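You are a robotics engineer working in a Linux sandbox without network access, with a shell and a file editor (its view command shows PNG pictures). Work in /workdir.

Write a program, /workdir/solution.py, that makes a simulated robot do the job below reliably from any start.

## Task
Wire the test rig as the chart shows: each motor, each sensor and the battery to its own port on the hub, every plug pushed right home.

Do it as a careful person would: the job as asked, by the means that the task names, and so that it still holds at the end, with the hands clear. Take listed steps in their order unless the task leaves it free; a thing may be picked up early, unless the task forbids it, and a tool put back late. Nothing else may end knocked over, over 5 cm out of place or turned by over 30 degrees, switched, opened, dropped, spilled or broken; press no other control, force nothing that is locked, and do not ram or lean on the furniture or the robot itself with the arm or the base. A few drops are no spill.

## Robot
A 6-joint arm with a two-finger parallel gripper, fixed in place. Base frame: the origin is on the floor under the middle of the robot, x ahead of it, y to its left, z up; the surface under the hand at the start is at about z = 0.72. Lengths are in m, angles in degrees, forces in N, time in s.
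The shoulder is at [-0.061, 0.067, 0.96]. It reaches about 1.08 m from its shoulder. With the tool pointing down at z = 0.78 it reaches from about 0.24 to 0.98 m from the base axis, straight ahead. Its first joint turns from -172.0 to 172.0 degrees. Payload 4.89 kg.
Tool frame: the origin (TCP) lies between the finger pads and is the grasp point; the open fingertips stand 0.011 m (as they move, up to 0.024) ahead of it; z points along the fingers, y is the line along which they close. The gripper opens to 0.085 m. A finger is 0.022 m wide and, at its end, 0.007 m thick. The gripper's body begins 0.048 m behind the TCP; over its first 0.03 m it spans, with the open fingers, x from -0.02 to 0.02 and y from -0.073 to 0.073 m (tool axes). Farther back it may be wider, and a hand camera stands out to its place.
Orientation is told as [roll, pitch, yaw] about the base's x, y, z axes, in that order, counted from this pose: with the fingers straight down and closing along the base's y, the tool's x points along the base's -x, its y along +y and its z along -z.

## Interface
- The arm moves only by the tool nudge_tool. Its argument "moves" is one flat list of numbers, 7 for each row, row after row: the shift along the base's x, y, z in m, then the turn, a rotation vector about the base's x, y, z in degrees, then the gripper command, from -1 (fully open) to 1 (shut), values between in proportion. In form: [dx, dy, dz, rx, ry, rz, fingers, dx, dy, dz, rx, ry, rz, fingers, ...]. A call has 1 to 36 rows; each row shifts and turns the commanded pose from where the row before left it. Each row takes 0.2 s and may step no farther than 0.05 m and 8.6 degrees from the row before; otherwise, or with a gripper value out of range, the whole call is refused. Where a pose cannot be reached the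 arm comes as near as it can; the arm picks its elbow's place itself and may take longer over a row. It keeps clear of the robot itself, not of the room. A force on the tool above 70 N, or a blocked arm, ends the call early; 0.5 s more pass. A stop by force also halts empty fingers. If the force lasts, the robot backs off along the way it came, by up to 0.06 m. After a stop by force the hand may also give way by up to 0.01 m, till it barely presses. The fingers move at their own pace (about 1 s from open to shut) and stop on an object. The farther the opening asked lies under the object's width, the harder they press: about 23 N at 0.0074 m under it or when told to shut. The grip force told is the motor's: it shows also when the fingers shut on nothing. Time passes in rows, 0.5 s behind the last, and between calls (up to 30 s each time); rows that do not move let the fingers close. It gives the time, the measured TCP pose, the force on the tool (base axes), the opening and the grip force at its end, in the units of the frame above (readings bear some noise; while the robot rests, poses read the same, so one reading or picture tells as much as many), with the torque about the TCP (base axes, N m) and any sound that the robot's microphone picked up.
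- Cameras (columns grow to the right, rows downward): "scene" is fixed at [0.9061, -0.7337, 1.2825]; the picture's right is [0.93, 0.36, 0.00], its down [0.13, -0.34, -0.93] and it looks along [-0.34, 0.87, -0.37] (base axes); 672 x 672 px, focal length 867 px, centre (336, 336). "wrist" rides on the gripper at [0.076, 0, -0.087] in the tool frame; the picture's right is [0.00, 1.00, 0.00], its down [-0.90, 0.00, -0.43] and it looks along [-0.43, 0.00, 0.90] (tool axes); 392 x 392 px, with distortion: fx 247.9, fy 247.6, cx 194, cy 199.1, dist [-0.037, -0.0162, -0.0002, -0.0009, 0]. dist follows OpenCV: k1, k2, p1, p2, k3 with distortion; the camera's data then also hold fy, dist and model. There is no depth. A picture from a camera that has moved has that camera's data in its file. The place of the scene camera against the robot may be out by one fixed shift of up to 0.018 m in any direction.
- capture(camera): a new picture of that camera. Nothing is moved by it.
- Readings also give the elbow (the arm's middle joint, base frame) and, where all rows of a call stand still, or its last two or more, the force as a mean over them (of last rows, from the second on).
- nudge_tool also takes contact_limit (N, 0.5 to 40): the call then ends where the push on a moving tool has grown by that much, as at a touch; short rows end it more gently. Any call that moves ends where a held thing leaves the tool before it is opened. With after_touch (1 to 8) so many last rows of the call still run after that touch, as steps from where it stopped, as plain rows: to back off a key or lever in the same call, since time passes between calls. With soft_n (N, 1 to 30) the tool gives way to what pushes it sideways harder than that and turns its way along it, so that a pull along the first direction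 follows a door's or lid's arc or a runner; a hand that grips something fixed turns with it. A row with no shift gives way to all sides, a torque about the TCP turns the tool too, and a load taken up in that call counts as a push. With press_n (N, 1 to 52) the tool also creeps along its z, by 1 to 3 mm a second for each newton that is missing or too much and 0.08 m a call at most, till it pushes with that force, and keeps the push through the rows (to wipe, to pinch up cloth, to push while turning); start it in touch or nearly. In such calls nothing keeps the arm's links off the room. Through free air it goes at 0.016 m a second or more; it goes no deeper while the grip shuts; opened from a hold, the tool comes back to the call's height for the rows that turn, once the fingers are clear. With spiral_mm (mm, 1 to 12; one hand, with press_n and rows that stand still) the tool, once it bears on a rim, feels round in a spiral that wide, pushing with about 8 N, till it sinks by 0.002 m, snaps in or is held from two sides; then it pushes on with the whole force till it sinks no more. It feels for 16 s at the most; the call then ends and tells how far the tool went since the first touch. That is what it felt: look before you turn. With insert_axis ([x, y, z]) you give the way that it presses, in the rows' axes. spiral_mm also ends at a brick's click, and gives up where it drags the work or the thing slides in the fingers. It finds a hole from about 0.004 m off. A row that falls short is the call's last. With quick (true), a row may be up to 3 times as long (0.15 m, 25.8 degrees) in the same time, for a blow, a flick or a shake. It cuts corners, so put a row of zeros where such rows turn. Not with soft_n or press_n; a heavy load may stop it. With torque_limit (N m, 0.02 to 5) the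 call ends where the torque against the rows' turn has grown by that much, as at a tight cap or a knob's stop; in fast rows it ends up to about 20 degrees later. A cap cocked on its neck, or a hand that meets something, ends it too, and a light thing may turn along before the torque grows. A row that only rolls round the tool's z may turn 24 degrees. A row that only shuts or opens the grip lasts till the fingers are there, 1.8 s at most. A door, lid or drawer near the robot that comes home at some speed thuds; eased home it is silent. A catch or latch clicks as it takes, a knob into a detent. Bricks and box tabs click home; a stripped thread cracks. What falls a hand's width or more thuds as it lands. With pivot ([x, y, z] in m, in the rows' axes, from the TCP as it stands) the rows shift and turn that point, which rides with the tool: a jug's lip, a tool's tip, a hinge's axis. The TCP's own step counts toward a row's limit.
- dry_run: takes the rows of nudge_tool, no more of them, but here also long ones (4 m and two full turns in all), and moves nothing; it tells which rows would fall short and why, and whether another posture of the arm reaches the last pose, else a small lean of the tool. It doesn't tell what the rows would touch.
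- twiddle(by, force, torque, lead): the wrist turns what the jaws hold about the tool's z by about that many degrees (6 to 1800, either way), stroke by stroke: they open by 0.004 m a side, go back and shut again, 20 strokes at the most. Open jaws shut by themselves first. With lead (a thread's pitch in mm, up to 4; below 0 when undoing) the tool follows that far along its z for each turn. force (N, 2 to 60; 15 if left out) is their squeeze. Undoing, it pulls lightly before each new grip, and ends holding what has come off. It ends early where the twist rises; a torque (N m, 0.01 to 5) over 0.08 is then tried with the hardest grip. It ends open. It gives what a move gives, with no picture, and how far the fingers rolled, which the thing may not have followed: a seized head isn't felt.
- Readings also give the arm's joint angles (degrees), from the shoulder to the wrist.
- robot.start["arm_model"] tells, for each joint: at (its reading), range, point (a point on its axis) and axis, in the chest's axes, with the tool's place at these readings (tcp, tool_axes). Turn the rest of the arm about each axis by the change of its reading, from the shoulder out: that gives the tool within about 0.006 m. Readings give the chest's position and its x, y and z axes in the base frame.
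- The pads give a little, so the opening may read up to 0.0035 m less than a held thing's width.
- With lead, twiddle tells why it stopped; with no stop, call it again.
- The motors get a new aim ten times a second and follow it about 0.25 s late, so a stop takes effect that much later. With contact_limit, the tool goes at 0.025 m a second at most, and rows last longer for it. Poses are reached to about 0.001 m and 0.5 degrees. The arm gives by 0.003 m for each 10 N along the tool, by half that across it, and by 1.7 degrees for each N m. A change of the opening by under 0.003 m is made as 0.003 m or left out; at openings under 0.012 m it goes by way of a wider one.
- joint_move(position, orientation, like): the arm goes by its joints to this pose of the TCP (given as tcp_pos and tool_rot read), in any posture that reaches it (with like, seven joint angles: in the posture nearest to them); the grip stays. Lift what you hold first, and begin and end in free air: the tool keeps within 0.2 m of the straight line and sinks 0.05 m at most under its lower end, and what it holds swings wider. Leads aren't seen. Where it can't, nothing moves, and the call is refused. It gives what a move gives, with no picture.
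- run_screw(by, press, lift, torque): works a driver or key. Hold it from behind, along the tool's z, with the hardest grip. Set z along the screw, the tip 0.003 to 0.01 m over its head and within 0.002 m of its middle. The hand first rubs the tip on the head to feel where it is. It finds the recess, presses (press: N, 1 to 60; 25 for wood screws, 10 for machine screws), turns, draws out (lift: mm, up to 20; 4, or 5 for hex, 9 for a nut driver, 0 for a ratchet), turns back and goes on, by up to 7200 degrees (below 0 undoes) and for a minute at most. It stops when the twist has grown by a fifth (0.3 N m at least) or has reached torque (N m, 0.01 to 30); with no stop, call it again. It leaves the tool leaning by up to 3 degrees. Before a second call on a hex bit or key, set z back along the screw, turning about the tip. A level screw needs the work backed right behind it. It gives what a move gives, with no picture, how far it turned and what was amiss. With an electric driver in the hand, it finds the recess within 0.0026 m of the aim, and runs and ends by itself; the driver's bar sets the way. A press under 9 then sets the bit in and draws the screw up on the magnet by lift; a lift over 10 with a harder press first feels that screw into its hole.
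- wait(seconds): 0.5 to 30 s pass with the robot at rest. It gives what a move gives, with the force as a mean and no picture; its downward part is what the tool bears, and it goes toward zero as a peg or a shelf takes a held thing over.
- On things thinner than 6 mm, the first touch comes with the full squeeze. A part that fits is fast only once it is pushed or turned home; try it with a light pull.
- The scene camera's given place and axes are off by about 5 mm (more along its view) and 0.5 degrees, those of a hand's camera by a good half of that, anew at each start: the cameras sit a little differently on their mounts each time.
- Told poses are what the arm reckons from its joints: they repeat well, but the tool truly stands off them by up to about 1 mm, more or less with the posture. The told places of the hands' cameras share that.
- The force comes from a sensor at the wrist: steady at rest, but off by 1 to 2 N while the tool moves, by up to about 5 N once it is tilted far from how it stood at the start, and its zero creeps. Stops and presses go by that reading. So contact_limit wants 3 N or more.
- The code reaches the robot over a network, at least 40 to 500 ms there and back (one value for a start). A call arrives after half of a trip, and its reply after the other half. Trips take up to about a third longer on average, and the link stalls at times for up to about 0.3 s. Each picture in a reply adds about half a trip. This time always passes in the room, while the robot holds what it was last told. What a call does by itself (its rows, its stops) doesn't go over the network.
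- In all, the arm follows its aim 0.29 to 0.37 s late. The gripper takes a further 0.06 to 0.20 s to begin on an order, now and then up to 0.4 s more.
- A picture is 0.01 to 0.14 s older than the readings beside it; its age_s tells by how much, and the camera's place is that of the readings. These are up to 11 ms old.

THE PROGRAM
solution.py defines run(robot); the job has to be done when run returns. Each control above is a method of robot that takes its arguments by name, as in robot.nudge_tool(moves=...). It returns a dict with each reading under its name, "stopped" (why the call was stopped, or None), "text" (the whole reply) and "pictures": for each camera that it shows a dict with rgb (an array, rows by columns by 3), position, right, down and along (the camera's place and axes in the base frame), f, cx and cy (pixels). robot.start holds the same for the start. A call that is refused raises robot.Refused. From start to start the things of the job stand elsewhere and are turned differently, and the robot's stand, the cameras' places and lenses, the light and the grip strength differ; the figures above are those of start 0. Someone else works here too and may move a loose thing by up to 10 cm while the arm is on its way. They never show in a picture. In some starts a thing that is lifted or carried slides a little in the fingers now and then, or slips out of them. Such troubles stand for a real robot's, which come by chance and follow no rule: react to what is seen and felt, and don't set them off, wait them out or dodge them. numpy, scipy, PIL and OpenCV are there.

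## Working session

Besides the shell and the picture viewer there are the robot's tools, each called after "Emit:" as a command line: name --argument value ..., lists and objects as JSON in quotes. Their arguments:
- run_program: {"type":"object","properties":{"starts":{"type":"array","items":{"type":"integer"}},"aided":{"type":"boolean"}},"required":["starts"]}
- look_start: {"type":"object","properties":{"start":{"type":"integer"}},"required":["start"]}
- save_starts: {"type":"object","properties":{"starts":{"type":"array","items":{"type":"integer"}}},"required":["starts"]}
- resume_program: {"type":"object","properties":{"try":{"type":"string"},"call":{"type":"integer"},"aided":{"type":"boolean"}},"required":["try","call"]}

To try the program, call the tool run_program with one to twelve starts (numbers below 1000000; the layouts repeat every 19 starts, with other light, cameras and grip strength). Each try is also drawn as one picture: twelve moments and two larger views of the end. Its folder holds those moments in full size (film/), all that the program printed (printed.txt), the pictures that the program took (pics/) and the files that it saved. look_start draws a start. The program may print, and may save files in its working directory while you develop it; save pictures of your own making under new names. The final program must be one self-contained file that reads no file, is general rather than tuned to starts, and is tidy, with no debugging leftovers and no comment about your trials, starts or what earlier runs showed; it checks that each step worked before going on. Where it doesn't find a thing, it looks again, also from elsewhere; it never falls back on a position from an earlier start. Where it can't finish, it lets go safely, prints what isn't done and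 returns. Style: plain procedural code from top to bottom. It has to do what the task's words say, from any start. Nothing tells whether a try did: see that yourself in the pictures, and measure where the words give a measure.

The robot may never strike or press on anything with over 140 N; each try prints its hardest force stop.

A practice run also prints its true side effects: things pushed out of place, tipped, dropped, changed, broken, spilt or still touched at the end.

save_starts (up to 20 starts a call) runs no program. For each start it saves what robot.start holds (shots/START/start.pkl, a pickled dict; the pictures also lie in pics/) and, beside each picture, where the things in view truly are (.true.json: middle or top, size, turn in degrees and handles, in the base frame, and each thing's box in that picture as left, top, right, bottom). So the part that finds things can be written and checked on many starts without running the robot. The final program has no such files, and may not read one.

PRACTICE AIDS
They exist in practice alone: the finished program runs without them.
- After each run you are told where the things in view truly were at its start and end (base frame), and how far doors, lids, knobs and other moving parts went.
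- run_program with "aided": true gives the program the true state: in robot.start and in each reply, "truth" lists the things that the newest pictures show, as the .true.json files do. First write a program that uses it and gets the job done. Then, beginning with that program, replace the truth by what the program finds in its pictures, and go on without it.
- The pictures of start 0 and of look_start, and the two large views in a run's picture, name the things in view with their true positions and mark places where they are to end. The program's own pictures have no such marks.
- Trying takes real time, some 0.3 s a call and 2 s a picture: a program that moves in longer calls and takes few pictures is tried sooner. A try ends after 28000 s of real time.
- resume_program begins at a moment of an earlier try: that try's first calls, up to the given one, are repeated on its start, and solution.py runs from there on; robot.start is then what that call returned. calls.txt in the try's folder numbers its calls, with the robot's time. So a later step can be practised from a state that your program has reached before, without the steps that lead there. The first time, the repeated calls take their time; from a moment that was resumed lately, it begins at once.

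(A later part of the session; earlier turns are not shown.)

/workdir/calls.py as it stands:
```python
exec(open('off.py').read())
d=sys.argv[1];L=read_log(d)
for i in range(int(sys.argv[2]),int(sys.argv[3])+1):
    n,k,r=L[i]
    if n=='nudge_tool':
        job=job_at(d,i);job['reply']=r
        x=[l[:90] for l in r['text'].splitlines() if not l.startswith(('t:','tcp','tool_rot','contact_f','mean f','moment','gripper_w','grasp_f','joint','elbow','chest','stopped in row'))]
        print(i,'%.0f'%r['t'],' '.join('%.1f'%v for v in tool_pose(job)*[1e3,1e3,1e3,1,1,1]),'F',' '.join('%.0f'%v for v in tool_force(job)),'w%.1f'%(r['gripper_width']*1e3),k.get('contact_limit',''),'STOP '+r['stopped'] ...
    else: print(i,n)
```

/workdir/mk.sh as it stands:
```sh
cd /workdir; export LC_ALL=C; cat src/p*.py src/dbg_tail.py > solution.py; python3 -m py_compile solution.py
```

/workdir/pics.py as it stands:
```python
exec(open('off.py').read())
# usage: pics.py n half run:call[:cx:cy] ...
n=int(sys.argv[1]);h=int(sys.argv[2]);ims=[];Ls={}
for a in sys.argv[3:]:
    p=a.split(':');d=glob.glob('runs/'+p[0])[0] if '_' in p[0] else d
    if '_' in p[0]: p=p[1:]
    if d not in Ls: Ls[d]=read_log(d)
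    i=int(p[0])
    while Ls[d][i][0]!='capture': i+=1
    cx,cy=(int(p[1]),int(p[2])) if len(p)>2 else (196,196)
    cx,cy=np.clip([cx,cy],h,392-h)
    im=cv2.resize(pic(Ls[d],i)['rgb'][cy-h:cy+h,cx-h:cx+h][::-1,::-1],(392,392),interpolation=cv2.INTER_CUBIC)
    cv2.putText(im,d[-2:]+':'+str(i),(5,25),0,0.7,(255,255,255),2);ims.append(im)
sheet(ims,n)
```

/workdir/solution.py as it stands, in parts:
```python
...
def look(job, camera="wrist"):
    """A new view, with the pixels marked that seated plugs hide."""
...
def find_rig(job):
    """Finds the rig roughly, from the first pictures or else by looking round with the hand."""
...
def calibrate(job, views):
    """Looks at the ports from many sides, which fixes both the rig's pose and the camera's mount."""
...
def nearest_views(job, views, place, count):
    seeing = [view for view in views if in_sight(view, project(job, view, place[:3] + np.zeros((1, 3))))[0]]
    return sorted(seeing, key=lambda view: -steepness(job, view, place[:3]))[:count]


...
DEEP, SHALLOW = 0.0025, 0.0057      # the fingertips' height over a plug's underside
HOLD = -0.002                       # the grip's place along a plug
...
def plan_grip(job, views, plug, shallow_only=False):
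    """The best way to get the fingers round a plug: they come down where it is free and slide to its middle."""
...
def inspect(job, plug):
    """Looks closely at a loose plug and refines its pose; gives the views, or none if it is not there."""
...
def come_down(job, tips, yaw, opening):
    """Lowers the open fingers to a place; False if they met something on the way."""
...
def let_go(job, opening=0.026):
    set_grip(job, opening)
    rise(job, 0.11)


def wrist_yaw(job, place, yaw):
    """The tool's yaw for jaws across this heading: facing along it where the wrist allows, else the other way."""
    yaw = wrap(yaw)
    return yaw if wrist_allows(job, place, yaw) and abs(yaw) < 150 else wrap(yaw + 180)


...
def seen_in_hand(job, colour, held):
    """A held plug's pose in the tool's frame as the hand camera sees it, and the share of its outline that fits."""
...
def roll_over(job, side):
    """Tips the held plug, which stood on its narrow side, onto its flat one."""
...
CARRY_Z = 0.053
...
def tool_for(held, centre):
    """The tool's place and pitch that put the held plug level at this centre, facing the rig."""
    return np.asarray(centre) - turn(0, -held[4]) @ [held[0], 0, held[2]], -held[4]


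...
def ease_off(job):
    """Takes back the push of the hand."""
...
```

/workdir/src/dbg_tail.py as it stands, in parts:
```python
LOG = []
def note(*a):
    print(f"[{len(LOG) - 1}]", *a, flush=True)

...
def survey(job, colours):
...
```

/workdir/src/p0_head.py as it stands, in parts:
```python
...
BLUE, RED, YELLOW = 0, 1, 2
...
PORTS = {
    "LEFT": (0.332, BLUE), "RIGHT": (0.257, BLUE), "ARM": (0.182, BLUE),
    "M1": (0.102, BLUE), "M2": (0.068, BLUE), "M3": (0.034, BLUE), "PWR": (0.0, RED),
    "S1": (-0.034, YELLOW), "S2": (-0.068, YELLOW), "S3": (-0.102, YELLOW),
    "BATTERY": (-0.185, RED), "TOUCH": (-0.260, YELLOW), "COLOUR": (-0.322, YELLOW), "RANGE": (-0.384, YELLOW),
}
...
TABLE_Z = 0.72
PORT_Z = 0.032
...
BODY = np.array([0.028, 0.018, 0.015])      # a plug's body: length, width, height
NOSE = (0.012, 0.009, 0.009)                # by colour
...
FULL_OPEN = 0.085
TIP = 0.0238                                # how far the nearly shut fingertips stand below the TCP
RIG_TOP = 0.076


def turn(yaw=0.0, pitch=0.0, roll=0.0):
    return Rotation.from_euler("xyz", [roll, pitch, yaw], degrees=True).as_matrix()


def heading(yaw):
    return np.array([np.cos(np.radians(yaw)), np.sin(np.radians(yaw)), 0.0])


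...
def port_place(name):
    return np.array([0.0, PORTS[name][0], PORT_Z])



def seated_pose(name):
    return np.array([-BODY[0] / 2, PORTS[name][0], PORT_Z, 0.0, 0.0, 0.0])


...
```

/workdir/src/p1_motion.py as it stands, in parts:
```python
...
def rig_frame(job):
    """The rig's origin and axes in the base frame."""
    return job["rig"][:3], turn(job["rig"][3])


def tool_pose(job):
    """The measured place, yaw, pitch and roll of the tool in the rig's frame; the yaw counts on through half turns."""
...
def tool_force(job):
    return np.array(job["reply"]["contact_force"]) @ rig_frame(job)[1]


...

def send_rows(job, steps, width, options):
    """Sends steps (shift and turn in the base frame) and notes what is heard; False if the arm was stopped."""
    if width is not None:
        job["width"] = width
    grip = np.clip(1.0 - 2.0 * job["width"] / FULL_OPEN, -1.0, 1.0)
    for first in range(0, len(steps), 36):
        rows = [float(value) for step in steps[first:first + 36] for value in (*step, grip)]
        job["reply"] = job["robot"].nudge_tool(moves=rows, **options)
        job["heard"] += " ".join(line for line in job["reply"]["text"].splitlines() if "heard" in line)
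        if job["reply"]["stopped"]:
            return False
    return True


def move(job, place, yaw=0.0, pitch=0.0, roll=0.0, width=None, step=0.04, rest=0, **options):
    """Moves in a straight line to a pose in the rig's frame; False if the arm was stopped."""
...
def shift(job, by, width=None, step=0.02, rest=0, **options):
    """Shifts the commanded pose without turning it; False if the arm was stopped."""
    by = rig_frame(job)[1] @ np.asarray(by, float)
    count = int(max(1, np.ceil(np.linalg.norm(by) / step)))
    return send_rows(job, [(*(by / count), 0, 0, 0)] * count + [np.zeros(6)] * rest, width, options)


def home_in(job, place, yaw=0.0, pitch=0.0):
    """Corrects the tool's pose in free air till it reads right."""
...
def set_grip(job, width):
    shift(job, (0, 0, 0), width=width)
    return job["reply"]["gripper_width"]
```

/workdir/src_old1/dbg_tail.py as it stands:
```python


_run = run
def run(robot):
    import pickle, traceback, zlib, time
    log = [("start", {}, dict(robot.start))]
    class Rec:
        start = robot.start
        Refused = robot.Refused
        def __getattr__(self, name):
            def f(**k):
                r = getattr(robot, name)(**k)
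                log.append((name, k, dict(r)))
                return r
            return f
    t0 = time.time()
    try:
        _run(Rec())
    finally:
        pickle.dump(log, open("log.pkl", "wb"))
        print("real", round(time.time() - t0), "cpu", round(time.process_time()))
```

View /workdir/v/a.png

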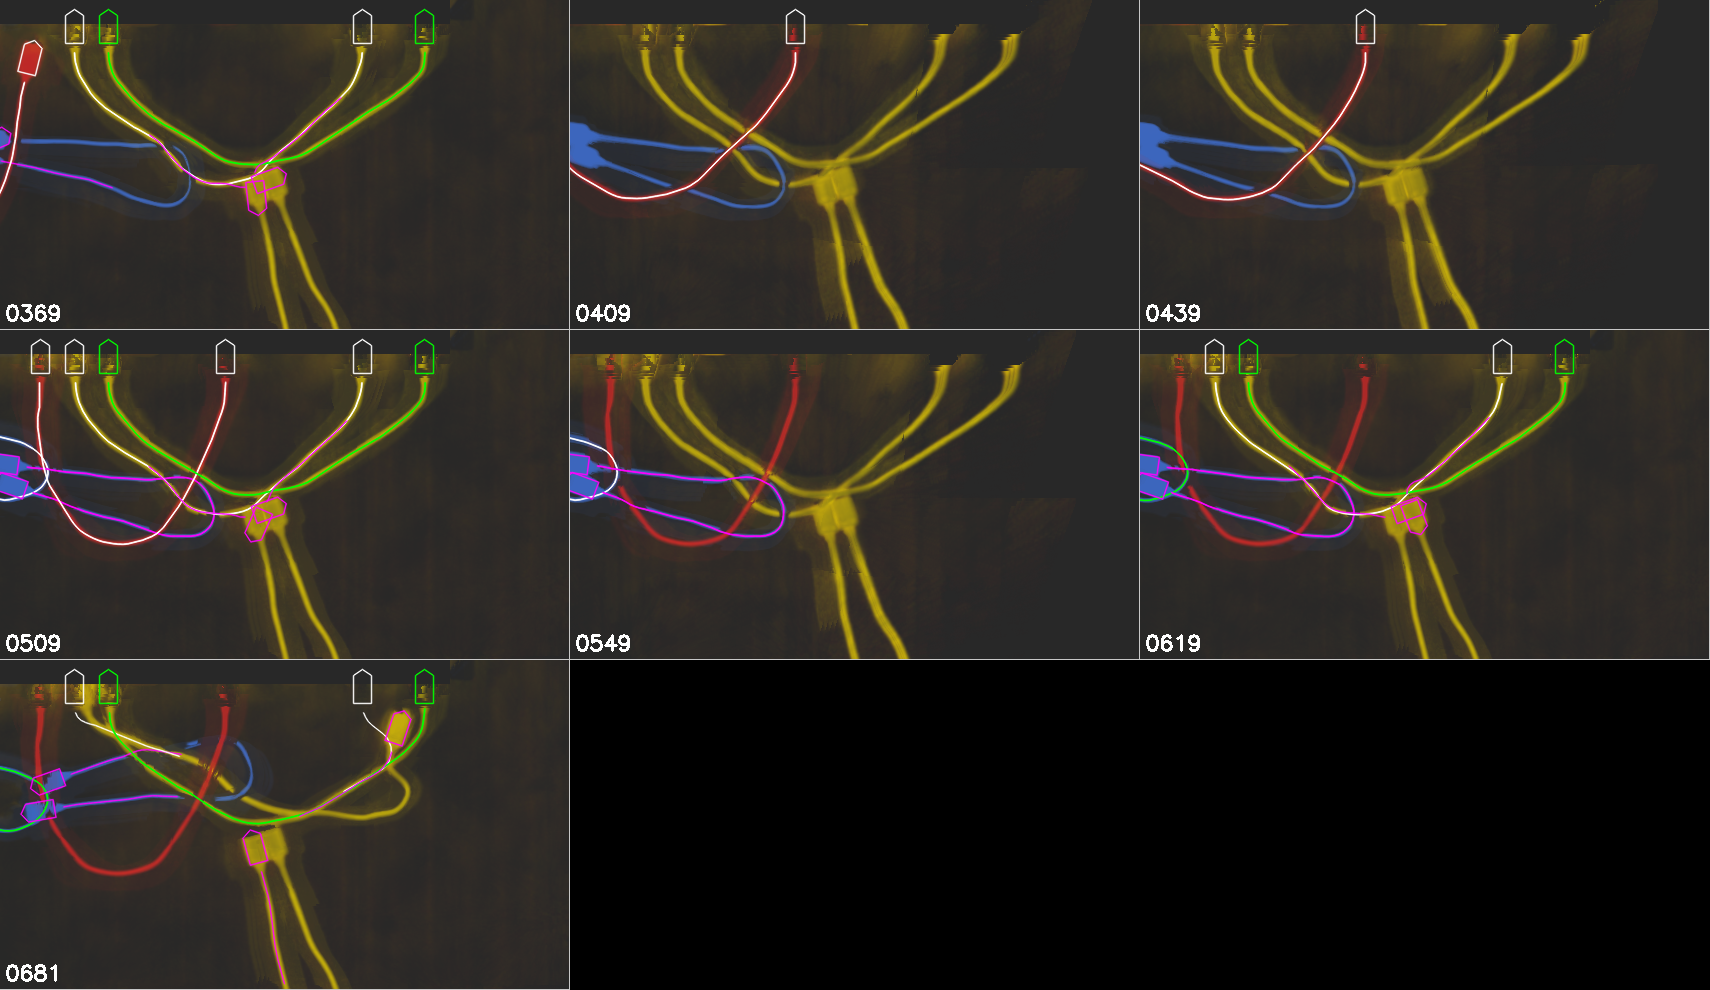

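```bash
cd /workdir; cp -r src src_old2; python3 - <<'E'
import re
p='src/p1_motion.py';s=open(p).read()
s=s.replace('''def send_rows(''','''def spare_reach(job, place, yaw=0.0, pitch=0.0):
    """How much farther out the arm could still put the tool in this pose."""
    origin, axes = rig_frame(job)
    wrist = origin + axes @ (np.asarray(place)[:3] + turn(yaw, pitch) @ [0, 0, WRIST_BACK]) - SHOULDER
    return REACH - np.hypot(np.hypot(*wrist[:2]) - 0.1, wrist[2])


def within_reach(job, place, yaw=0.0, pitch=0.0):
    """The place itself or, if it is too far out, the nearest one that the arm reaches."""
    origin, axes = rig_frame(job)
    inward = ((SHOULDER - origin) @ axes - place) * [1, 1, 0]
    return place + inward / np.linalg.norm(inward) * max(-spare_reach(job, place, yaw, pitch), 0.0)


def send_rows(''',1)
open(p,'w').write(s)
p='src/p0_head.py';s=open(p).read()
s=s.replace('''RIG_TOP = 0.076
''','''WRIST_BACK = 0.242                          # from the TCP to the wrist
SHOULDER = np.array([0.06, 0.0, 0.96])      # on the first joint's axis, in the base frame
REACH = 0.79                                # of upper arm and forearm, with some to spare
''').replace('PORT_Z])\n\n\n\n','PORT_Z])\n\n\n')
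open(p,'w').write(s)
p='src/dbg_tail.py';s=open(p).read()
s=s.replace('''    print(f"[{len(LOG) - 1}]", *a, flush=True)''','''    with open("notes.txt", "a") as f: print(f"[{len(LOG) - 1}]", *a, file=f)''')
open(p,'w').write(s)
E
cat > src/x_exp2.py <<'E'

def say(job, tag):
    note(tag, (tool_pose(job) * [1e3, 1e3, 1e3, 1, 1, 1]).round(1), "F", tool_force(job).round(0), "w", job["reply"]["gripper_width"], job["reply"]["stopped"] and "STOP", job["heard"])
    job["heard"] = ""

def x_pick(job, plug, lean=0.0, depth=SHALLOW, opening=0.026):
    views = inspect(job, plug)
    pose = plug["pose"]; note("pose", (pose * [1e3, 1e3, 1e3, 1, 1, 1]).round(1), bool(views))
    yaw = wrist_yaw(job, pose, pose[3])
    tips = np.array([*pose[:2], depth]) + HOLD * heading(pose[3])
    up = turn(yaw, lean)[:, 2]
    move(job, tips + up * 0.1, yaw, lean, width=opening)
    move(job, tips + up * (TIP + 0.036), yaw, lean, step=0.02, rest=1); home_in(job, tips + up * (TIP + 0.036), yaw, lean)
    move(job, tips + up * TIP, yaw, lean, step=0.005, contact_limit=4); say(job, "down")
    set_grip(job, 0.0); say(job, "shut")
    tool = tool_pose(job)
    held = np.array([*((pose[:3] - tool[:3]) @ turn(*tool[3:])), 0.0, pose[4] - tool[4], 0.0]) * [1, 0, 1, 1, 1, 1]
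    seen, share = seen_in_hand(job, plug["colour"], held)
    note("held", (held * [1e3, 1e3, 1e3, 1, 1, 1]).round(1), "bias", ((seen - held) * [1e3, 1e3, 1e3, 1, 1, 1]).round(1), share)
    return held

def x_front(job, plug, held, name, dp=0.0, dyaw=0.0):
    tool = tool_pose(job)
    h = held + [0, 0, 0, 0, -dp, 0]
    move(job, (*tool[:2], 0.075), tool[3], tool[4], step=0.005, contact_limit=6)
    goal, pitch = tool_for(h, (-0.07, PORTS[name][0], CARRY_Z))
    move(job, goal, 0, pitch, step=0.005, contact_limit=6)
    place, pitch = tool_for(h, (-BODY[0] / 2 - NOSE[plug["colour"]] - 0.004, PORTS[name][0] - 0.025 * np.radians(dyaw), PORT_Z + 0.024 * np.radians(dp)))
    move(job, place, dyaw, pitch, step=0.004, rest=1, contact_limit=6); home_in(job, place, dyaw, pitch)
    seen, share = seen_in_hand(job, plug["colour"], held)
    note("front bias", ((seen - held) * [1e3, 1e3, 1e3, 1, 1, 1]).round(1), share)
    say(job, "front")

def x_push(job, far=0.025, limit=21):
    shift(job, (far, 0, 0), step=0.002, contact_limit=limit)
    snapped = "snap" in job["heard"]; say(job, "push")
    return snapped

def x_looks(job, name):
    y = PORTS[name][0]
    for place in ((-0.08, y + 0.1, 0.19), (-0.08, y - 0.1, 0.19), (0.03, y, 0.11)):
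        move(job, within_reach(job, np.array(place)), width=FULL_OPEN, rest=1); look(job)

def x_regrip(job, name):
    tips = np.array([-0.017, PORTS[name][0], PORT_Z - BODY[2] / 2 + SHALLOW])
    come_down(job, tips, 0.0, 0.0235); set_grip(job, 0.0); say(job, "regrip")

def easy(job, colour, y):
    P = [p for p in job["plugs"][colour] if p["pose"] is not None and not p["port"] and not p.get("used")]
    p = min(P, key=lambda p: min(plan_grip(job, nearest_views(job, job["views"], p["pose"], 4), p)["cost"], 60) / 100 + abs(p["pose"][1] - y))
    p["used"] = True
    return p

def run(robot):
    job = dict(robot=robot, reply=robot.start, rig=np.array([0.0, 0.0, TABLE_Z, 0.0]), mount=np.zeros(6), width=FULL_OPEN,
               heard="", seated=[], plugs={}, odds={}, tries={}, fumbled=None)
    t = robot.start["tcp_pos"]
    which = "B" if abs(t[0] - 0.1736) < 0.002 else "D" if abs(t[2] - 1.0788) < 0.0008 and abs(t[1] + 0.0808) < 0.001 else "A" if abs(t[2] - 1.0808) < 0.0008 and abs(t[1] + 0.0826) < 0.001 else "C"
    calibrate(job, find_rig(job)); note(which, job["rig"])
    survey(job, (BLUE, RED, YELLOW))
    if which == "A":
        r = robot.dry_run(moves=[1.0, 0, 0, 0, 0, 0, -1]); note(r)
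        for name, lean in (("RANGE", -15), ("COLOUR", -25), ("S2", -10)):
            note(name, [round(spare_reach(job, seated_pose(name)[:3] + turn(0, l) @ [0, 0, 0.022], 0, l), 3) for l in (0, -5, -10, -15, -20)])
            plug = easy(job, YELLOW, PORTS[name][0]); held = x_pick(job, plug, lean)
            x_front(job, plug, held, name); x_push(job); ease_off(job); set_grip(job, 0.0235)
            shift(job, turn(0, lean)[:, 2] * 0.06); x_looks(job, name); survey(job, (YELLOW,))
            for p in job["plugs"][YELLOW]:
                if p["pose"] is not None and p["pose"][0] > -0.03: p["used"] = True
    if which == "B":
        for name, colour, dp, dyaw in (("S1", YELLOW, 5, 0), ("M1", BLUE, -7, 0), ("PWR", RED, 9, 0), ("LEFT", BLUE, 0, 5), ("COLOUR", YELLOW, -10, 0)):
            plug = easy(job, colour, PORTS[name][0]); held = x_pick(job, plug); note(name, dp, dyaw)
            x_front(job, plug, held, name, dp, dyaw)
            ok = x_push(job)
            for _ in range(2):
                if not ok:
                    ease_off(job); look(job); set_grip(job, 0.0235); look(job)
                    tool = tool_pose(job); move(job, (tool[0] - 0.001, PORTS[name][0], PORT_Z - held[2]), rest=1); set_grip(job, 0.0); say(job, "regrip"); ok = x_push(job, 0.015)
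            ease_off(job); let_go(job, 0.0235); job["seated"].append(name); plug["port"] = name; plug["pose"] = seated_pose(name)
            plug["mate"]["stirred"] = True
            survey(job, (colour,))
    if which == "C":
        plug = easy(job, YELLOW, -0.25)
        for k in range(2):
            x_pick(job, plug, depth=DEEP)
            roll_over(job, 1); say(job, "rolled")
            plug["pose"] = np.array([*tool_pose(job)[:2], 0.0075, *plug["pose"][3:4], 0, 0]) - [*(turn(plug["pose"][3], 0, 55) @ [0, 0, 0.05])[:2], 0, 0, 0, 0]
            place = plug["pose"].copy(); job["plugs"].pop(YELLOW); survey(job, (YELLOW,))
            plug = min((p for p in job["plugs"][YELLOW] if p["pose"] is not None), key=lambda p: np.linalg.norm(p["pose"][:2] - place[:2]))
            note("now", plug["pose"], plug["sureness"])
        held = x_pick(job, plug); x_front(job, plug, held, "TOUCH"); x_push(job); ease_off(job); let_go(job, 0.0235); x_looks(job, "TOUCH")
    if which == "D":
        for name, colour in (("S3", YELLOW), ("M2", BLUE)):
            plug = easy(job, colour, PORTS[name][0]); held = x_pick(job, plug)
            x_front(job, plug, held, name); x_push(job); ease_off(job); let_go(job, 0.0235); x_looks(job, name)
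            for back in (0.002, 0.0035, 0.005, 0.008):
                x_regrip(job, name)
                for _ in range(4):
                    shift(job, (-back / 4, 0, 0), rest=2); say(job, " pull")
                let_go(job, 0.0235); note("pulled", back); x_looks(job, name)
                x_regrip(job, name); x_push(job, 0.016); ease_off(job); let_go(job, 0.0235)
    move(job, (-0.2, 0.0, 0.3), width=FULL_OPEN)
E
cat src/p*.py src/x_exp2.py src/dbg_tail.py > solution.py; python3 -c "import solution"
```

```text
(no output)
```

Emit:
run_program --starts '[0,2,12,15]' --aided true

```text
start 0: the program crashed; ended at 149 s after 106 calls; force stops 0; side effects: none; picture: runs/009_start0/film.png
truly, at the start (base frame, m): blue lead middle [0.256, 0.481, 0.723]; blue plug middle [0.284, 0.605, 0.727], turned -24.0 degrees; blue plug middle [0.33, 0.585, 0.727], turned -24.0 degrees; blue lead middle [0.336, 0.407, 0.723]; blue plug middle [0.394, 0.52, 0.727], turned -39.0 degrees; blue plug middle [0.433, 0.488, 0.727], turned -39.0 degrees; blue lead middle [0.379, 0.288, 0.725]; blue plug middle [0.435, 0.407, 0.727], turned -36.0 degrees; blue plug middle [0.469, 0.371, 0.727], turned -39.0 degrees; red lead middle [0.433, 0.375, 0.728]; red plug middle [0.539, 0.438, 0.727], turned -72.0 degrees; red plug middle [0.555, 0.391, 0.727], turned -71.0 degrees; yellow lead middle [0.44, 0.232, 0.724]; yellow plug middle [0.533, 0.314, 0.727], turned -60.0 degrees; yellow plug middle [0.559, 0.272, 0.727], turned -61.0 degrees; yellow lead middle [0.668, 0.118, 0.725]
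truly, at the end (base frame, m): blue lead middle [0.256, 0.481, 0.723]; blue plug middle [0.284, 0.605, 0.727], turned -24.0 degrees; blue plug middle [0.33, 0.585, 0.727], turned -24.0 degrees; blue lead middle [0.336, 0.407, 0.723]; blue plug middle [0.394, 0.52, 0.727], turned -39.0 degrees; blue plug middle [0.433, 0.488, 0.727], turned -39.0 degrees; blue lead middle [0.396, 0.288, 0.724]; blue plug middle [0.435, 0.407, 0.727], turned -36.0 degrees; blue plug middle [0.476, 0.387, 0.727], turned -26.0 degrees; red lead middle [0.433, 0.375, 0.728]; red plug middle [0.539, 0.438, 0.727], turned -72.0 degrees; red plug middle [0.555, 0.391, 0.727], turned -71.0 degrees; yellow lead middle [0.492, 0.277, 0.724]; yellow plug middle [0.598, 0.368, 0.727], turned -56.0 degrees; yellow plug middle [0.61, 0.278, 0.727], turned -63.0 degrees; yellow lead middle [0.668, 0.118, 0.725]
real 178 cpu 27
Traceback (most recent call last):
  File "solution.py", line 1335, in run
    _run(Rec())
    ~~~~^^^^^^^
  File "solution.py", line 1248, in run
    plug = easy(job, colour, PORTS[name][0]); held = x_pick(job, plug); note(name, dp, dyaw)
  File "solution.py", line 1226, in easy
    p = min(P, key=lambda p: min(plan_grip(job, nearest_views(job, job["views"], p["pose"], 4), p)["cost"], 60) / 100 + abs(p["pose"][1] - y))
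  File "solution.py", line 1226, in <lambda>
    p = min(P, key=lambda p: min(plan_grip(job, nearest_views(job, job["views"], p["pose"], 4), p)["cost"], 60) / 100 + abs(p["pose"][1] - y))
                                 ~~~~~~~~~^^^^^^^^^^^^^^^^^^^^^^^^^^^^^^^^^^^^^^^^^^^^^^^^^^^^^^^^
  File "solution.py", line 814, in plan_grip
    areas = finger_clutter(job, views, tips, pose[3], alongs, BODY[1] / 2 + 0.003, opening)
  File "solution.py", line 805, in finger_clutter
    areas = 4 * filled.max(2).sum(1)
                ~~~~~~~~~~^^^
numpy.exceptions.AxisError: axis 2 is out of bounds for array of dimension 0

start 2: the program ran to its end; ended at 251 s after 158 calls; force stops 0; side effects: none; picture: runs/009_start2/film.png
truly, at the start (base frame, m): blue lead middle [0.322, 0.619, 0.723]; blue plug middle [0.434, 0.679, 0.727], turned -73.0 degrees; blue plug middle [0.448, 0.631, 0.727], turned -73.0 degrees; blue lead middle [0.384, 0.342, 0.724]; blue plug middle [0.482, 0.422, 0.727], turned -62.0 degrees; blue plug middle [0.506, 0.378, 0.727], turned -62.0 degrees; blue lead middle [0.467, 0.366, 0.723]; blue plug middle [0.566, 0.446, 0.727], turned -62.0 degrees; blue plug middle [0.589, 0.401, 0.727], turned -62.0 degrees; red lead middle [0.594, 0.325, 0.723]; red plug middle [0.665, 0.429, 0.727], turned -46.0 degrees; red plug middle [0.7, 0.392, 0.727], turned -46.0 degrees; yellow lead middle [0.669, 0.183, 0.724]; yellow plug middle [0.706, 0.311, 0.727], turned -22.0 degrees; yellow plug middle [0.742, 0.272, 0.727], turned -20.0 degrees; yellow lead middle [0.729, 0.149, 0.724]
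truly, at the end (base frame, m): blue lead middle [0.322, 0.619, 0.723]; blue plug middle [0.434, 0.679, 0.727], turned -73.0 degrees; blue plug middle [0.448, 0.631, 0.727], turned -73.0 degrees; blue lead middle [0.384, 0.342, 0.724]; blue plug middle [0.482, 0.422, 0.727], turned -62.0 degrees; blue plug middle [0.506, 0.378, 0.727], turned -62.0 degrees; blue lead middle [0.467, 0.366, 0.723]; blue plug middle [0.566, 0.446, 0.727], turned -62.0 degrees; blue plug middle [0.589, 0.401, 0.727], turned -62.0 degrees; red lead middle [0.594, 0.325, 0.723]; red plug middle [0.665, 0.429, 0.727], turned -46.0 degrees; red plug middle [0.7, 0.392, 0.727], turned -46.0 degrees; yellow lead middle [0.668, 0.183, 0.724]; yellow plug middle [0.706, 0.311, 0.727], turned -22.0 degrees; yellow plug middle [0.742, 0.272, 0.727], turned -20.0 degrees; yellow lead middle [0.718, 0.145, 0.724]
real 248 cpu 34

start 12: the program ran to its end; ended at 481 s after 307 calls; force stops 0; side effects: none; picture: runs/009_start12/film.png
truly, at the start (base frame, m): blue lead middle [0.267, 0.54, 0.724]; blue plug middle [0.284, 0.672, 0.727], turned -19.0 degrees; blue plug middle [0.326, 0.645, 0.727], turned -14.0 degrees; blue lead middle [0.247, 0.497, 0.724]; blue plug middle [0.359, 0.557, 0.728], turned -74.0 degrees; blue plug middle [0.372, 0.51, 0.727], turned -77.0 degrees; blue lead middle [0.356, 0.385, 0.723]; blue plug middle [0.422, 0.493, 0.727], turned -43.0 degrees; blue plug middle [0.459, 0.459, 0.727], turned -43.0 degrees; red lead middle [0.433, 0.313, 0.723]; red plug middle [0.489, 0.425, 0.727], turned -38.0 degrees; red plug middle [0.529, 0.394, 0.727], turned -38.0 degrees; yellow lead middle [0.556, 0.223, 0.723]; yellow plug middle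 [0.587, 0.342, 0.727], turned -22.0 degrees; yellow plug middle [0.633, 0.323, 0.727], turned -22.0 degrees; yellow lead middle [0.57, 0.097, 0.723]
truly, at the end (base frame, m): blue lead middle [0.267, 0.54, 0.724]; blue plug middle [0.284, 0.672, 0.727], turned -19.0 degrees; blue plug middle [0.326, 0.645, 0.727], turned -14.0 degrees; blue lead middle [0.247, 0.497, 0.724]; blue plug middle [0.359, 0.557, 0.728], turned -74.0 degrees; blue plug middle [0.372, 0.51, 0.727], turned -77.0 degrees; blue lead middle [0.44, 0.401, 0.731]; blue plug middle [0.422, 0.497, 0.727], turned -35.0 degrees; blue plug middle [0.539, 0.522, 0.752], turned -45.0 degrees; red lead middle [0.433, 0.313, 0.723]; red plug middle [0.489, 0.425, 0.727], turned -38.0 degrees; red plug middle [0.529, 0.394, 0.727], turned -38.0 degrees; yellow lead middle [0.563, 0.291, 0.723]; yellow plug middle [0.605, 0.395, 0.727], turned -40.0 degrees; yellow plug middle [0.652, 0.391, 0.727], turned -31.0 degrees; yellow lead middle [0.57, 0.097, 0.723]
real 410 cpu 20

start 15: the program ran to its end; ended at 355 s after 255 calls; force stops 1, the hardest at 70 N; side effects: none; picture: runs/009_start15/film.png
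truly, at the start (base frame, m): blue lead middle [0.368, 0.555, 0.723]; blue plug middle [0.417, 0.672, 0.727], turned -34.0 degrees; blue plug middle [0.459, 0.644, 0.727], turned -34.0 degrees; blue lead middle [0.434, 0.51, 0.723]; blue plug middle [0.505, 0.615, 0.727], turned -46.0 degrees; blue plug middle [0.54, 0.58, 0.727], turned -46.0 degrees; blue lead middle [0.524, 0.439, 0.723]; blue plug middle [0.586, 0.548, 0.727], turned -37.0 degrees; blue plug middle [0.625, 0.519, 0.727], turned -43.0 degrees; red lead middle [0.582, 0.389, 0.723]; red plug middle [0.667, 0.481, 0.727], turned -56.0 degrees; red plug middle [0.697, 0.441, 0.727], turned -54.0 degrees; yellow lead middle [0.685, 0.328, 0.723]; yellow plug middle [0.754, 0.432, 0.727], turned -45.0 degrees; yellow plug middle [0.79, 0.397, 0.727], turned -45.0 degrees; yellow lead middle [0.635, 0.209, 0.723]
truly, at the end (base frame, m): blue lead middle [0.368, 0.555, 0.723]; blue plug middle [0.417, 0.672, 0.727], turned -34.0 degrees; blue plug middle [0.459, 0.644, 0.727], turned -34.0 degrees; blue lead middle [0.434, 0.51, 0.723]; blue plug middle [0.505, 0.615, 0.727], turned -46.0 degrees; blue plug middle [0.54, 0.58, 0.727], turned -46.0 degrees; blue lead middle [0.524, 0.439, 0.723]; blue plug middle [0.586, 0.548, 0.727], turned -37.0 degrees; blue plug middle [0.625, 0.519, 0.727], turned -43.0 degrees; red lead middle [0.582, 0.389, 0.723]; red plug middle [0.667, 0.481, 0.727], turned -56.0 degrees; red plug middle [0.697, 0.441, 0.727], turned -54.0 degrees; yellow lead middle [0.685, 0.328, 0.723]; yellow plug middle [0.754, 0.432, 0.727], turned -45.0 degrees; yellow plug middle [0.79, 0.397, 0.727], turned -45.0 degrees; yellow lead middle [0.791, 0.287, 0.735]
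real 400 cpu 61
```

```bash
cd /workdir; for s in 0 2 15; do echo == $s; cut -c1-230 runs/009_start$s/notes.txt | sed 's/  */ /g'; done
```

```text
== 0
[33] B [ 0.59602448 0.41346494 0.72076432 45.0746466 ]
[54] survey 10 B[3.6, 3.5, 3.5, 3.5, 3.5, 2.9] m60 R[3.3, 3.3] m Y[3.1, 3.1, 3.0, 3.0, 2.7, 2.4] m60 cpu 13
[62] pose [-115. -24.2 7.5 -15.1 0. 0. ] True
[65] down [-116.8 -23.8 29.7 -15.3 -0.2 0. ] F [-0. -0. 0.] w 0.0263 None 
[66] shut [-116.8 -23.8 29.7 -15.3 -0.2 0. ] F [-0. -1. 0.] w 0.0179 None 
[67] held [ 1.8 0. -22.2 0. 0.2 0. ] bias [ 2.2 0.3 -2.2 -0.2 2.8 -0.1] 1.0
[67] S1 5 0
[74] front bias [ 3.3 -0. 1.3 -0.3 -8.7 -0.5] 0.9310344827586207
[74] front [-26.6 -34.1 56.5 -0.2 4.8 0. ] F [-0. -0. 0.] w 0.0179 None 
[75] push [-17.9 -34.1 56.5 -0.2 5.4 0. ] F [-2. -0. -1.] w 0.0179 STOP 
[80] regrip [-18.7 -33.7 54.4 0.5 0. 0.4] F [-0. -0. 0.] w 0.0 None 
[81] push [-11.2 -34. 54.4 0.4 0.2 0.4] F [-2. 0. -0.] w 0.0 STOP 
[86] regrip [-11.4 -33.9 53.6 -0.2 0. -0.3] F [-0. -0. 0.] w 0.0 None 
[87] push [-11.3 -33.8 53.7 -0.1 0. -0.3] F [-1. 0. -0.] w 0.0 STOP 
[106] survey 8 Y[3.1, 3.1, 3.1, 3.0, 2.5] m21 cpu 6
== 2
[33] C [ 0.70257312 0.44860097 0.72079339 45.01187627]
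[54] survey 10 B[3.6, 3.6, 3.6, 3.5, 3.5, 3.5] m60 R[3.2, 3.2] m Y[3.2, 3.1, 3.1, 3.0, 3.0, 3.0] m36 cpu 13
[62] pose [ -66.8 -253.2 7.5 1.2 0. 0. ] True
[65] down [-6.870e+01 -2.534e+02 2.550e+01 1.300e+00 -3.000e-01 2.000e-01] F [-1. -0. -0.] w 0.0264 None 
[66] shut [-6.880e+01 -2.533e+02 2.590e+01 1.300e+00 -2.000e-01 3.000e-01] F [0. 0. 0.] w 0.018 None 
[67] held [ 1.9 -0. -18.4 0. 0.2 0. ] bias [ 2.2 0.2 -2.3 -1. -2.4 -0.4] 0.8444444444444444
[73] rolled [ -93. -267.1 100.1 0.7 -0.4 48.9] F [-0. 1. -2.] w 0.034 None 
[90] survey 8 Y[3.2, 3.1, 3.1, 2.9, 2.8, 2.8] m26 cpu 7
[90] now [-0.08720329 -0.24294365 0.00774599 7.14834027 -0.66514925 1.68288831] 3.110425564576183
[98] pose [ -87.2 -243.2 7.5 7. 0. 0. ] True
[104] down [ -89.3 -243. 26.7 6.9 0. 0. ] F [0. 0. 0.] w 0.0256 None 
[105] shut [ -89.3 -243. 26.8 6.9 0. 0. ] F [0. 0. 1.] w 0.018 None 
[106] held [ 2. -0. -19.3 0. 0. 0. ] bias [ 2.5 0. -3.1 -0.6 0.8 -0.4] 0.8888888888888888
[112] rolled [ -92. -255.6 91.2 6.6 -0.6 46.3] F [ 0. 1. -2.] w 0.034 None 
[129] survey 8 Y[3.2, 3.1, 2.9, 2.9, 2.8, 2.7] m23 cpu 6
[129] now [-8.83809648e-02 -2.34381052e-01 7.53682609e-03 1.12568291e+01
 -7.67269065e-01 8.75996527e-01] 2.9338881064801527
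[137] pose [ -88.4 -234.7 7.5 10.3 0. 0. ] True
[141] down [-9.000e+01 -2.349e+02 3.780e+01 1.000e+01 -1.000e-01 -2.000e-01] F [-0. 0. 1.] w 0.0268 STOP 
[142] shut [-9.000e+01 -2.348e+02 3.810e+01 9.900e+00 -1.000e-01 -2.000e-01] F [-0. 0. 1.] w 0.0 None 
[143] held [ 1.6 -0. -30.6 0. 0.1 0. ] bias [ 0.3 -0.1 0.4 0.5 -0.9 -0.2] 0.45977011494252873
[148] front bias [0. 0. 0. 0. 0. 0.] 0.0
[148] front [-2.820e+01 -2.602e+02 6.230e+01 -3.000e-01 -1.000e-01 -1.000e-01] F [-0. -1. 0.] w 0.0 None 
[149] push [-1.090e+01 -2.604e+02 6.150e+01 -3.000e-01 2.000e-01 -1.000e-01] F [-1. -0. -0.] w 0.0 STOP 
== 15
[33] A [ 0.70285896 0.51934838 0.72130126 45.02889829]
[54] survey 10 B[3.6, 3.6, 3.6, 3.6, 3.5, 3.5] m37 R[3.4, 3.4] m Y[3.3, 3.2, 3.2, 3.2, 3.2, 3.0] m60 cpu 12
[55] {'stopped': None, 'text': 'would fall short: row 1 (row 1: joint 3 at its end (1 is at the shoulder); short by 0.531 m and 0.0 degrees; no clear posture reaches the last pose from here)', 'would fall short': 'row 1 (row 1: jo
[55] RANGE [np.float64(-0.047), np.float64(-0.028), np.float64(-0.008), np.float64(0.011), np.float64(0.03)]
[63] pose [-163.2 -241. 7.5 -21.8 0. 0. ] True
[67] down [-1.712e+02 -2.383e+02 2.900e+01 -2.190e+01 -1.470e+01 1.000e-01] F [ 1. -1. 1.] w 0.0259 None 
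[68] shut [-1.712e+02 -2.382e+02 2.910e+01 -2.190e+01 -1.470e+01 1.000e-01] F [ 2. -0. 1.] w 0.0179 None 
[69] held [ 2.7 0. -23. 0. 14.7 0. ] bias [ 2.9 -0. -3.8 0. -0.6 -0.3] 1.0
[76] front bias [ 3. -0.1 -3. -0.4 -4.3 -0.8] 0.9411764705882353
[76] front [-3.500e+01 -3.843e+02 5.400e+01 -2.000e-01 -1.460e+01 -1.000e-01] F [ 1. -0. 0.] w 0.0179 None 
[77] push [-2.240e+01 -3.842e+02 5.400e+01 -0.000e+00 -1.420e+01 1.000e-01] F [-0. -1. -0.] w 0.0179 STOP heard: snap
[122] survey 18 Y[3.3, 3.3, 3.2, 3.2, 3.0, 1.8] m44 cpu 11
[122] COLOUR [np.float64(-0.018), np.float64(0.003), np.float64(0.023), np.float64(0.043), np.float64(0.063)]
[130] pose [ -59.4 -353.2 7.3 148.5 -0.6 -1.7] False
[133] down [-6.600e+01 -3.493e+02 2.720e+01 -3.150e+01 -2.520e+01 -1.000e-01] F [2. 0. 1.] w 0.0264 None 
[134] shut [-6.620e+01 -3.493e+02 2.740e+01 -3.100e+01 -2.530e+01 -1.000e-01] F [ 2. -0. 2.] w 0.0195 None 
[135] held [ -1.5 0. -21.5 0. 24.7 0. ] bias [ 6.9 0.3 0.4 1.4 -13.5 -0.3] 0.29213483146067415
[142] front bias [ 11.4 0.1 -4.3 -0.3 -28. -0.5] 0.8433734939759037
[142] front [-3.180e+01 -3.214e+02 5.170e+01 -0.000e+00 -2.500e+01 1.000e-01] F [-28. 1. -8.] w 0.0179 None 
[143] push [-2.05e+01 -3.22e+02 5.34e+01 1.00e-01 -2.45e+01 -1.00e-01] F [0. 0. 1.] w 0.0179 STOP 
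[188] survey 18 Y[3.3, 3.3, 3.0, 2.4, 1.6, 1.6] m7 cpu 12
[188] S2 [np.float64(0.065), np.float64(0.088), np.float64(0.11), np.float64(0.133), np.float64(0.154)]
[196] pose [-137.2 -192.8 7.5 28.8 0. 0. ] True
[199] down [-1.428e+02 -1.960e+02 2.890e+01 2.910e+01 -1.020e+01 1.000e-01] F [ 1. -0. 0.] w 0.0259 None 
[200] shut [-142.8 -196. 29. 29.1 -9.7 0. ] F [ 1. -0. 0.] w 0.0179 None 
[201] held [ 2.7 0. -22.3 0. 9.7 0. ] bias [ 2.9 0.2 -3.4 0.5 -1.4 -0.4] 0.9764705882352941
[208] front bias [ 2.9 0.2 -3.2 0.2 -6.2 0. ] 0.8941176470588236
[208] front [-33.1 -67.4 53.1 0.3 -9.9 0.1] F [ 1. -0. 0.] w 0.0179 None 
[209] push [-20.7 -67.9 53.8 0.1 -9.4 0. ] F [-1. 0. 1.] w 0.0179 STOP heard: snap
[254] survey 18 Y[3.3, 3.3, 2.7, 2.7, 1.7, 1.6] m32 cpu 15
```

```bash
cd /workdir; for s in 12; do echo == $s; cut -c1-230 runs/009_start$s/notes.txt | sed 's/  */ /g' | grep -v -e "\] down" -e "shut" | awk '/ pull /{n++; if(n%2==1) next} {print}'; done
```

```text
== 12
[33] D [ 0.59667155 0.4842361 0.72076179 45.014775 ]
[54] survey 10 B[3.6, 3.6, 3.6, 3.6, 3.6, 3.6] m51 R[3.3, 3.3] m Y[3.2, 3.2, 3.1, 3.1, 3.0, 2.4] m60 cpu 11
[62] pose [ -88. -139.6 7.5 22.7 0. 0. ] True
[70] held [ 2.2 -0. -22.3 0. -0.2 0. ] bias [ 2.5 0.1 -3.1 -0.2 -6.7 0.1] 0.8260869565217391
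[76] front bias [ 2.7 0.3 -3.6 -0.3 -6.7 0.5] 0.7717391304347826
[76] front [-2.910e+01 -1.018e+02 5.470e+01 -2.000e-01 -1.000e-01 2.000e-01] F [ 0. 0. -1.] w 0.0181 None 
[77] push [-1.620e+01 -1.021e+02 5.430e+01 -2.000e-01 5.000e-01 1.000e-01] F [-1. -1. -1.] w 0.0181 STOP heard: snap
[90] regrip [-1.690e+01 -1.023e+02 5.500e+01 2.000e-01 -1.000e-01 -2.000e-01] F [0. 1. 0.] w 0.0181 None 
[92] pull [ -17. -102.3 54.9 0.2 -0.3 -0.2] F [ 5. -0. -0.] w 0.0181 None 
[94] pull [-1.710e+01 -1.024e+02 5.490e+01 3.000e-01 -4.000e-01 -1.000e-01] F [ 7. 1. -0.] w 0.0181 None 
[96] pulled 0.002
[106] regrip [ -17.1 -102. 53.9 0.4 0.2 -0.3] F [ 1. -0. 0.] w 0.0181 None 
[107] push [ -16.8 -101.9 54.1 0.3 0.8 -0.2] F [-1. -0. -0.] w 0.0181 STOP 
[115] regrip [-1.760e+01 -1.021e+02 5.310e+01 3.000e-01 5.000e-01 1.000e-01] F [0. 0. 0.] w 0.0181 None 
[117] pull [ -17.7 -102. 53. 0.3 0.2 0. ] F [ 5. -0. 0.] w 0.0181 None 
[119] pull [ -18.1 -102.1 52.9 0.3 0. 0. ] F [ 9. -1. 0.] w 0.0181 None 
[121] pulled 0.0035
[131] regrip [ -17.3 -102. 53.1 -0.3 -0.2 -0.2] F [0. 1. 0.] w 0.0181 None 
[132] push [-1.670e+01 -1.021e+02 5.330e+01 -2.000e-01 4.000e-01 -1.000e-01] F [-1. 0. -0.] w 0.0181 STOP 
[138] regrip [ -17.2 -102.1 53.8 -0.2 -0.2 -0.2] F [-0. -1. 0.] w 0.0181 None 
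[140] pull [ -17.4 -102. 53.7 -0.3 -0.5 -0.3] F [ 6. -3. 0.] w 0.0181 None 
[142] pull [ -19.4 -101.6 53.5 -0.2 -0.6 -0.2] F [ 9. -1. -0.] w 0.0181 None 
[144] pulled 0.005
[154] regrip [-1.740e+01 -1.021e+02 5.460e+01 1.000e-01 1.000e-01 2.000e-01] F [-0. -3. -0.] w 0.0181 None 
[155] push [-1.510e+01 -1.021e+02 5.480e+01 1.000e-01 7.000e-01 0.000e+00] F [-1. -0. 1.] w 0.0181 STOP 
[161] regrip [-1.660e+01 -1.021e+02 5.360e+01 1.000e-01 3.000e-01 3.000e-01] F [ 0. -1. -0.] w 0.0181 None 
[163] pull [-1.760e+01 -1.019e+02 5.330e+01 -0.000e+00 -1.000e-01 -1.000e-01] F [ 8. -1. -0.] w 0.0181 None 
[165] pull [-2.460e+01 -1.021e+02 5.370e+01 1.000e-01 4.000e-01 0.000e+00] F [-1. 0. -0.] w 0.0181 None heard: pop
[167] pulled 0.008
[180] regrip [-1.710e+01 -1.017e+02 5.360e+01 -1.000e-01 -1.000e-01 1.000e-01] F [ 0. -0. -0.] w 0.0 None 
[181] push [ -11.1 -101.2 53.8 -0. 0.2 0.2] F [-1. -0. -1.] w 0.0 STOP 
[191] pose [-117. 79.8 7.5 2. 0. 0. ] True
[196] held [ 1.7 -0. -21.8 0. 0.3 0. ] bias [ 2.3 0.5 -3.2 0.1 -3.9 -0.4] 1.0
[202] front bias [ 1.7 0.6 -3.2 0.1 -3. -0.3] 1.0
[202] front [-31.5 68.1 53.8 0.1 -0.1 0.2] F [ 0. -0. -1.] w 0.0181 None 
[203] push [-15.6 67.8 54.2 -0. 0.2 0.1] F [-2. -0. -1.] w 0.0181 STOP heard: snap
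[215] regrip [-16.7 67.9 54.2 -0.4 0. 0.1] F [ 1. 1. -1.] w 0.0181 None 
[217] pull [-16.9 67.9 54.1 -0.4 -0.2 0.1] F [ 4. 1. -1.] w 0.0181 None 
[219] pull [-17. 67.9 54.1 -0.3 -0.3 -0.1] F [ 7. 2. -1.] w 0.0181 None 
[221] pulled 0.002
[231] regrip [-16.3 68. 53.7 0.1 0.2 -0.2] F [ 0. -0. -1.] w 0.0181 None 
[232] push [-16. 68.1 53.9 0.1 0.6 -0.3] F [-1. 0. -1.] w 0.0181 STOP 
[238] regrip [-16.8 67.8 53.7 0.1 -0.2 0. ] F [ 0. -0. 0.] w 0.0181 None 
[240] pull [-17. 67.8 53.6 0.1 -0.4 0. ] F [ 5. -0. -0.] w 0.0181 None 
[242] pull [-17.9 68.1 53.6 0.1 -0.6 0. ] F [ 9. -0. 0.] w 0.0181 None 
[244] pulled 0.0035
[254] regrip [-17. 67.8 53.9 0.1 0.3 -0.3] F [-0. -0. -0.] w 0.0181 None 
[255] push [-15.7 68. 54. -0. 0.7 -0.1] F [-1. 0. -1.] w 0.0181 STOP 
[261] regrip [-16.6 67.9 54.8 -0. 0.3 0.2] F [1. 0. 0.] w 0.0181 None 
[263] pull [-17. 68. 54.5 -0. -0.3 0.2] F [ 8. 0. -0.] w 0.0181 None 
[265] pull [-18.8 67.7 54.3 -0. -0.3 0.2] F [ 9. -0. 0.] w 0.0181 None 
[267] pulled 0.005
[280] regrip [-17.5 67.8 53.8 -0. 0.3 0.1] F [ 1. -0. 0.] w 0.0181 None 
[281] push [-15.3 67.8 54.3 -0.1 0.8 0.1] F [-0. -0. -1.] w 0.0181 STOP 
[287] regrip [-16.7 67.8 54.6 -0.2 -0.4 0.1] F [ 0. -1. 0.] w 0.0181 None 
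[289] pull [-18.7 67.9 54.5 -0.2 -0.8 0.1] F [ 8. 0. -0.] w 0.0181 None 
[291] pull [-24.2 67.9 54.4 -0.3 -0.5 0.1] F [ 4. -1. -1.] w 0.0181 None 
[293] pulled 0.008
[303] regrip [-16.9 67.9 53.9 -0.2 -0.1 -0.2] F [ 0. 0. -0.] w 0.0181 None 
[304] push [-11. 67.7 54.1 -0. 0.4 -0.2] F [-1. 0. -1.] w 0.0181 STOP 
```

```bash
cd /workdir; python3 calls.py runs/009_start2 66 74; python3 calls.py runs/009_start2 106 113;  python3 calls.py runs/009_start15 138 144; python3 pics.py 4 80 009_start0:74:196:130 77:196:130 79:196:130 009_start2:94 138 009_start12:171 297 301
```

```text
66 109 -68.8 -253.3 25.9 1.3 -0.2 0.3 F 0 0 0 w18.0  
67 capture
68 112 -89.8 -253.8 45.7 1.3 0.4 0.1 F 0 0 -1 w18.0 8 
69 114 -90.3 -265.8 38.2 1.0 -0.1 49.4 F -0 0 -2 w18.0 8  out of reach, approached as far as the arm can: row 7 (row 7: joint 3 at its end (1 is at 
70 116 -90.5 -265.0 29.4 1.1 0.0 49.4 F -0 1 -2 w18.0 4 
71 117 -90.2 -265.2 30.2 1.1 -0.1 49.4 F 0 1 1 w34.0  
72 118 -91.5 -268.3 32.8 0.9 -0.2 49.3 F -1 2 -2 w34.0   out of reach, approached as far as the arm can: row 1 (row 1: joint 3 at its end (1 is at 
73 120 -93.0 -267.1 100.1 0.7 -0.4 48.9 F -0 1 -2 w34.0   out of reach, approached as far as the arm can: row 3 (row 3: joint 3 at its end (1 is at 
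74 121 -94.1 -266.7 109.9 0.6 -0.4 48.9 F -0 2 -2 w34.0  
106 capture
107 170 -89.7 -242.7 46.5 6.9 0.0 0.0 F 0 0 -0 w18.0 8 
108 172 -89.9 -254.9 39.6 6.9 -0.3 46.7 F -0 1 -2 w18.0 8  out of reach, approached as far as the arm can: row 7 (row 7: joint 3 at its end (1 is at 
109 174 -90.0 -254.6 31.2 6.9 -0.3 46.7 F 0 2 -1 w18.0 4 
110 175 -89.8 -254.6 31.6 6.9 -0.3 46.7 F -0 2 1 w33.6  
111 176 -90.6 -257.3 33.0 6.8 -0.4 46.6 F -0 2 -2 w34.0   out of reach, approached as far as the arm can: row 1 (row 1: joint 3 at its end (1 is at 
112 178 -92.0 -255.6 91.2 6.6 -0.6 46.3 F 0 1 -2 w34.0   out of reach, approached as far as the arm can: row 3 (row 3: joint 3 at its end (1 is at 
113 179 -92.6 -255.2 109.6 6.5 -0.8 46.1 F -1 1 -2 w34.0  
138 196 -51.6 -321.8 59.1 -0.1 -24.7 0.0 F 1 0 0 w19.5 6 STOP 10: the force on the tool changed b
139 198 -48.8 -325.6 49.8 0.4 -22.8 0.0 F -43 -1 -2 w20.8  
140 200 -32.5 -321.3 49.7 -0.3 -25.0 0.2 F -35 1 -7 w17.9  
141 201 -31.8 -321.4 51.7 -0.0 -25.0 0.1 F -28 1 -8 w17.9  
142 capture
143 203 -20.5 -322.0 53.4 0.1 -24.5 -0.1 F 0 0 1 w17.9 21 STOP 9: the force on the tool passed its stops so far: 1, the hardest at 70 N
144 205 -19.9 -322.3 52.4 0.1 -24.4 0.0 F -1 1 -0 w24.0   stops so far: 1, the hardest at 70 NTraceback (most recent call last):
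  File "/workdir/pics.py", line 9, in <module>
    while Ls[d][i][0]!='capture': i+=1
          ~~~~~^^^
IndexError: list index out of range
```

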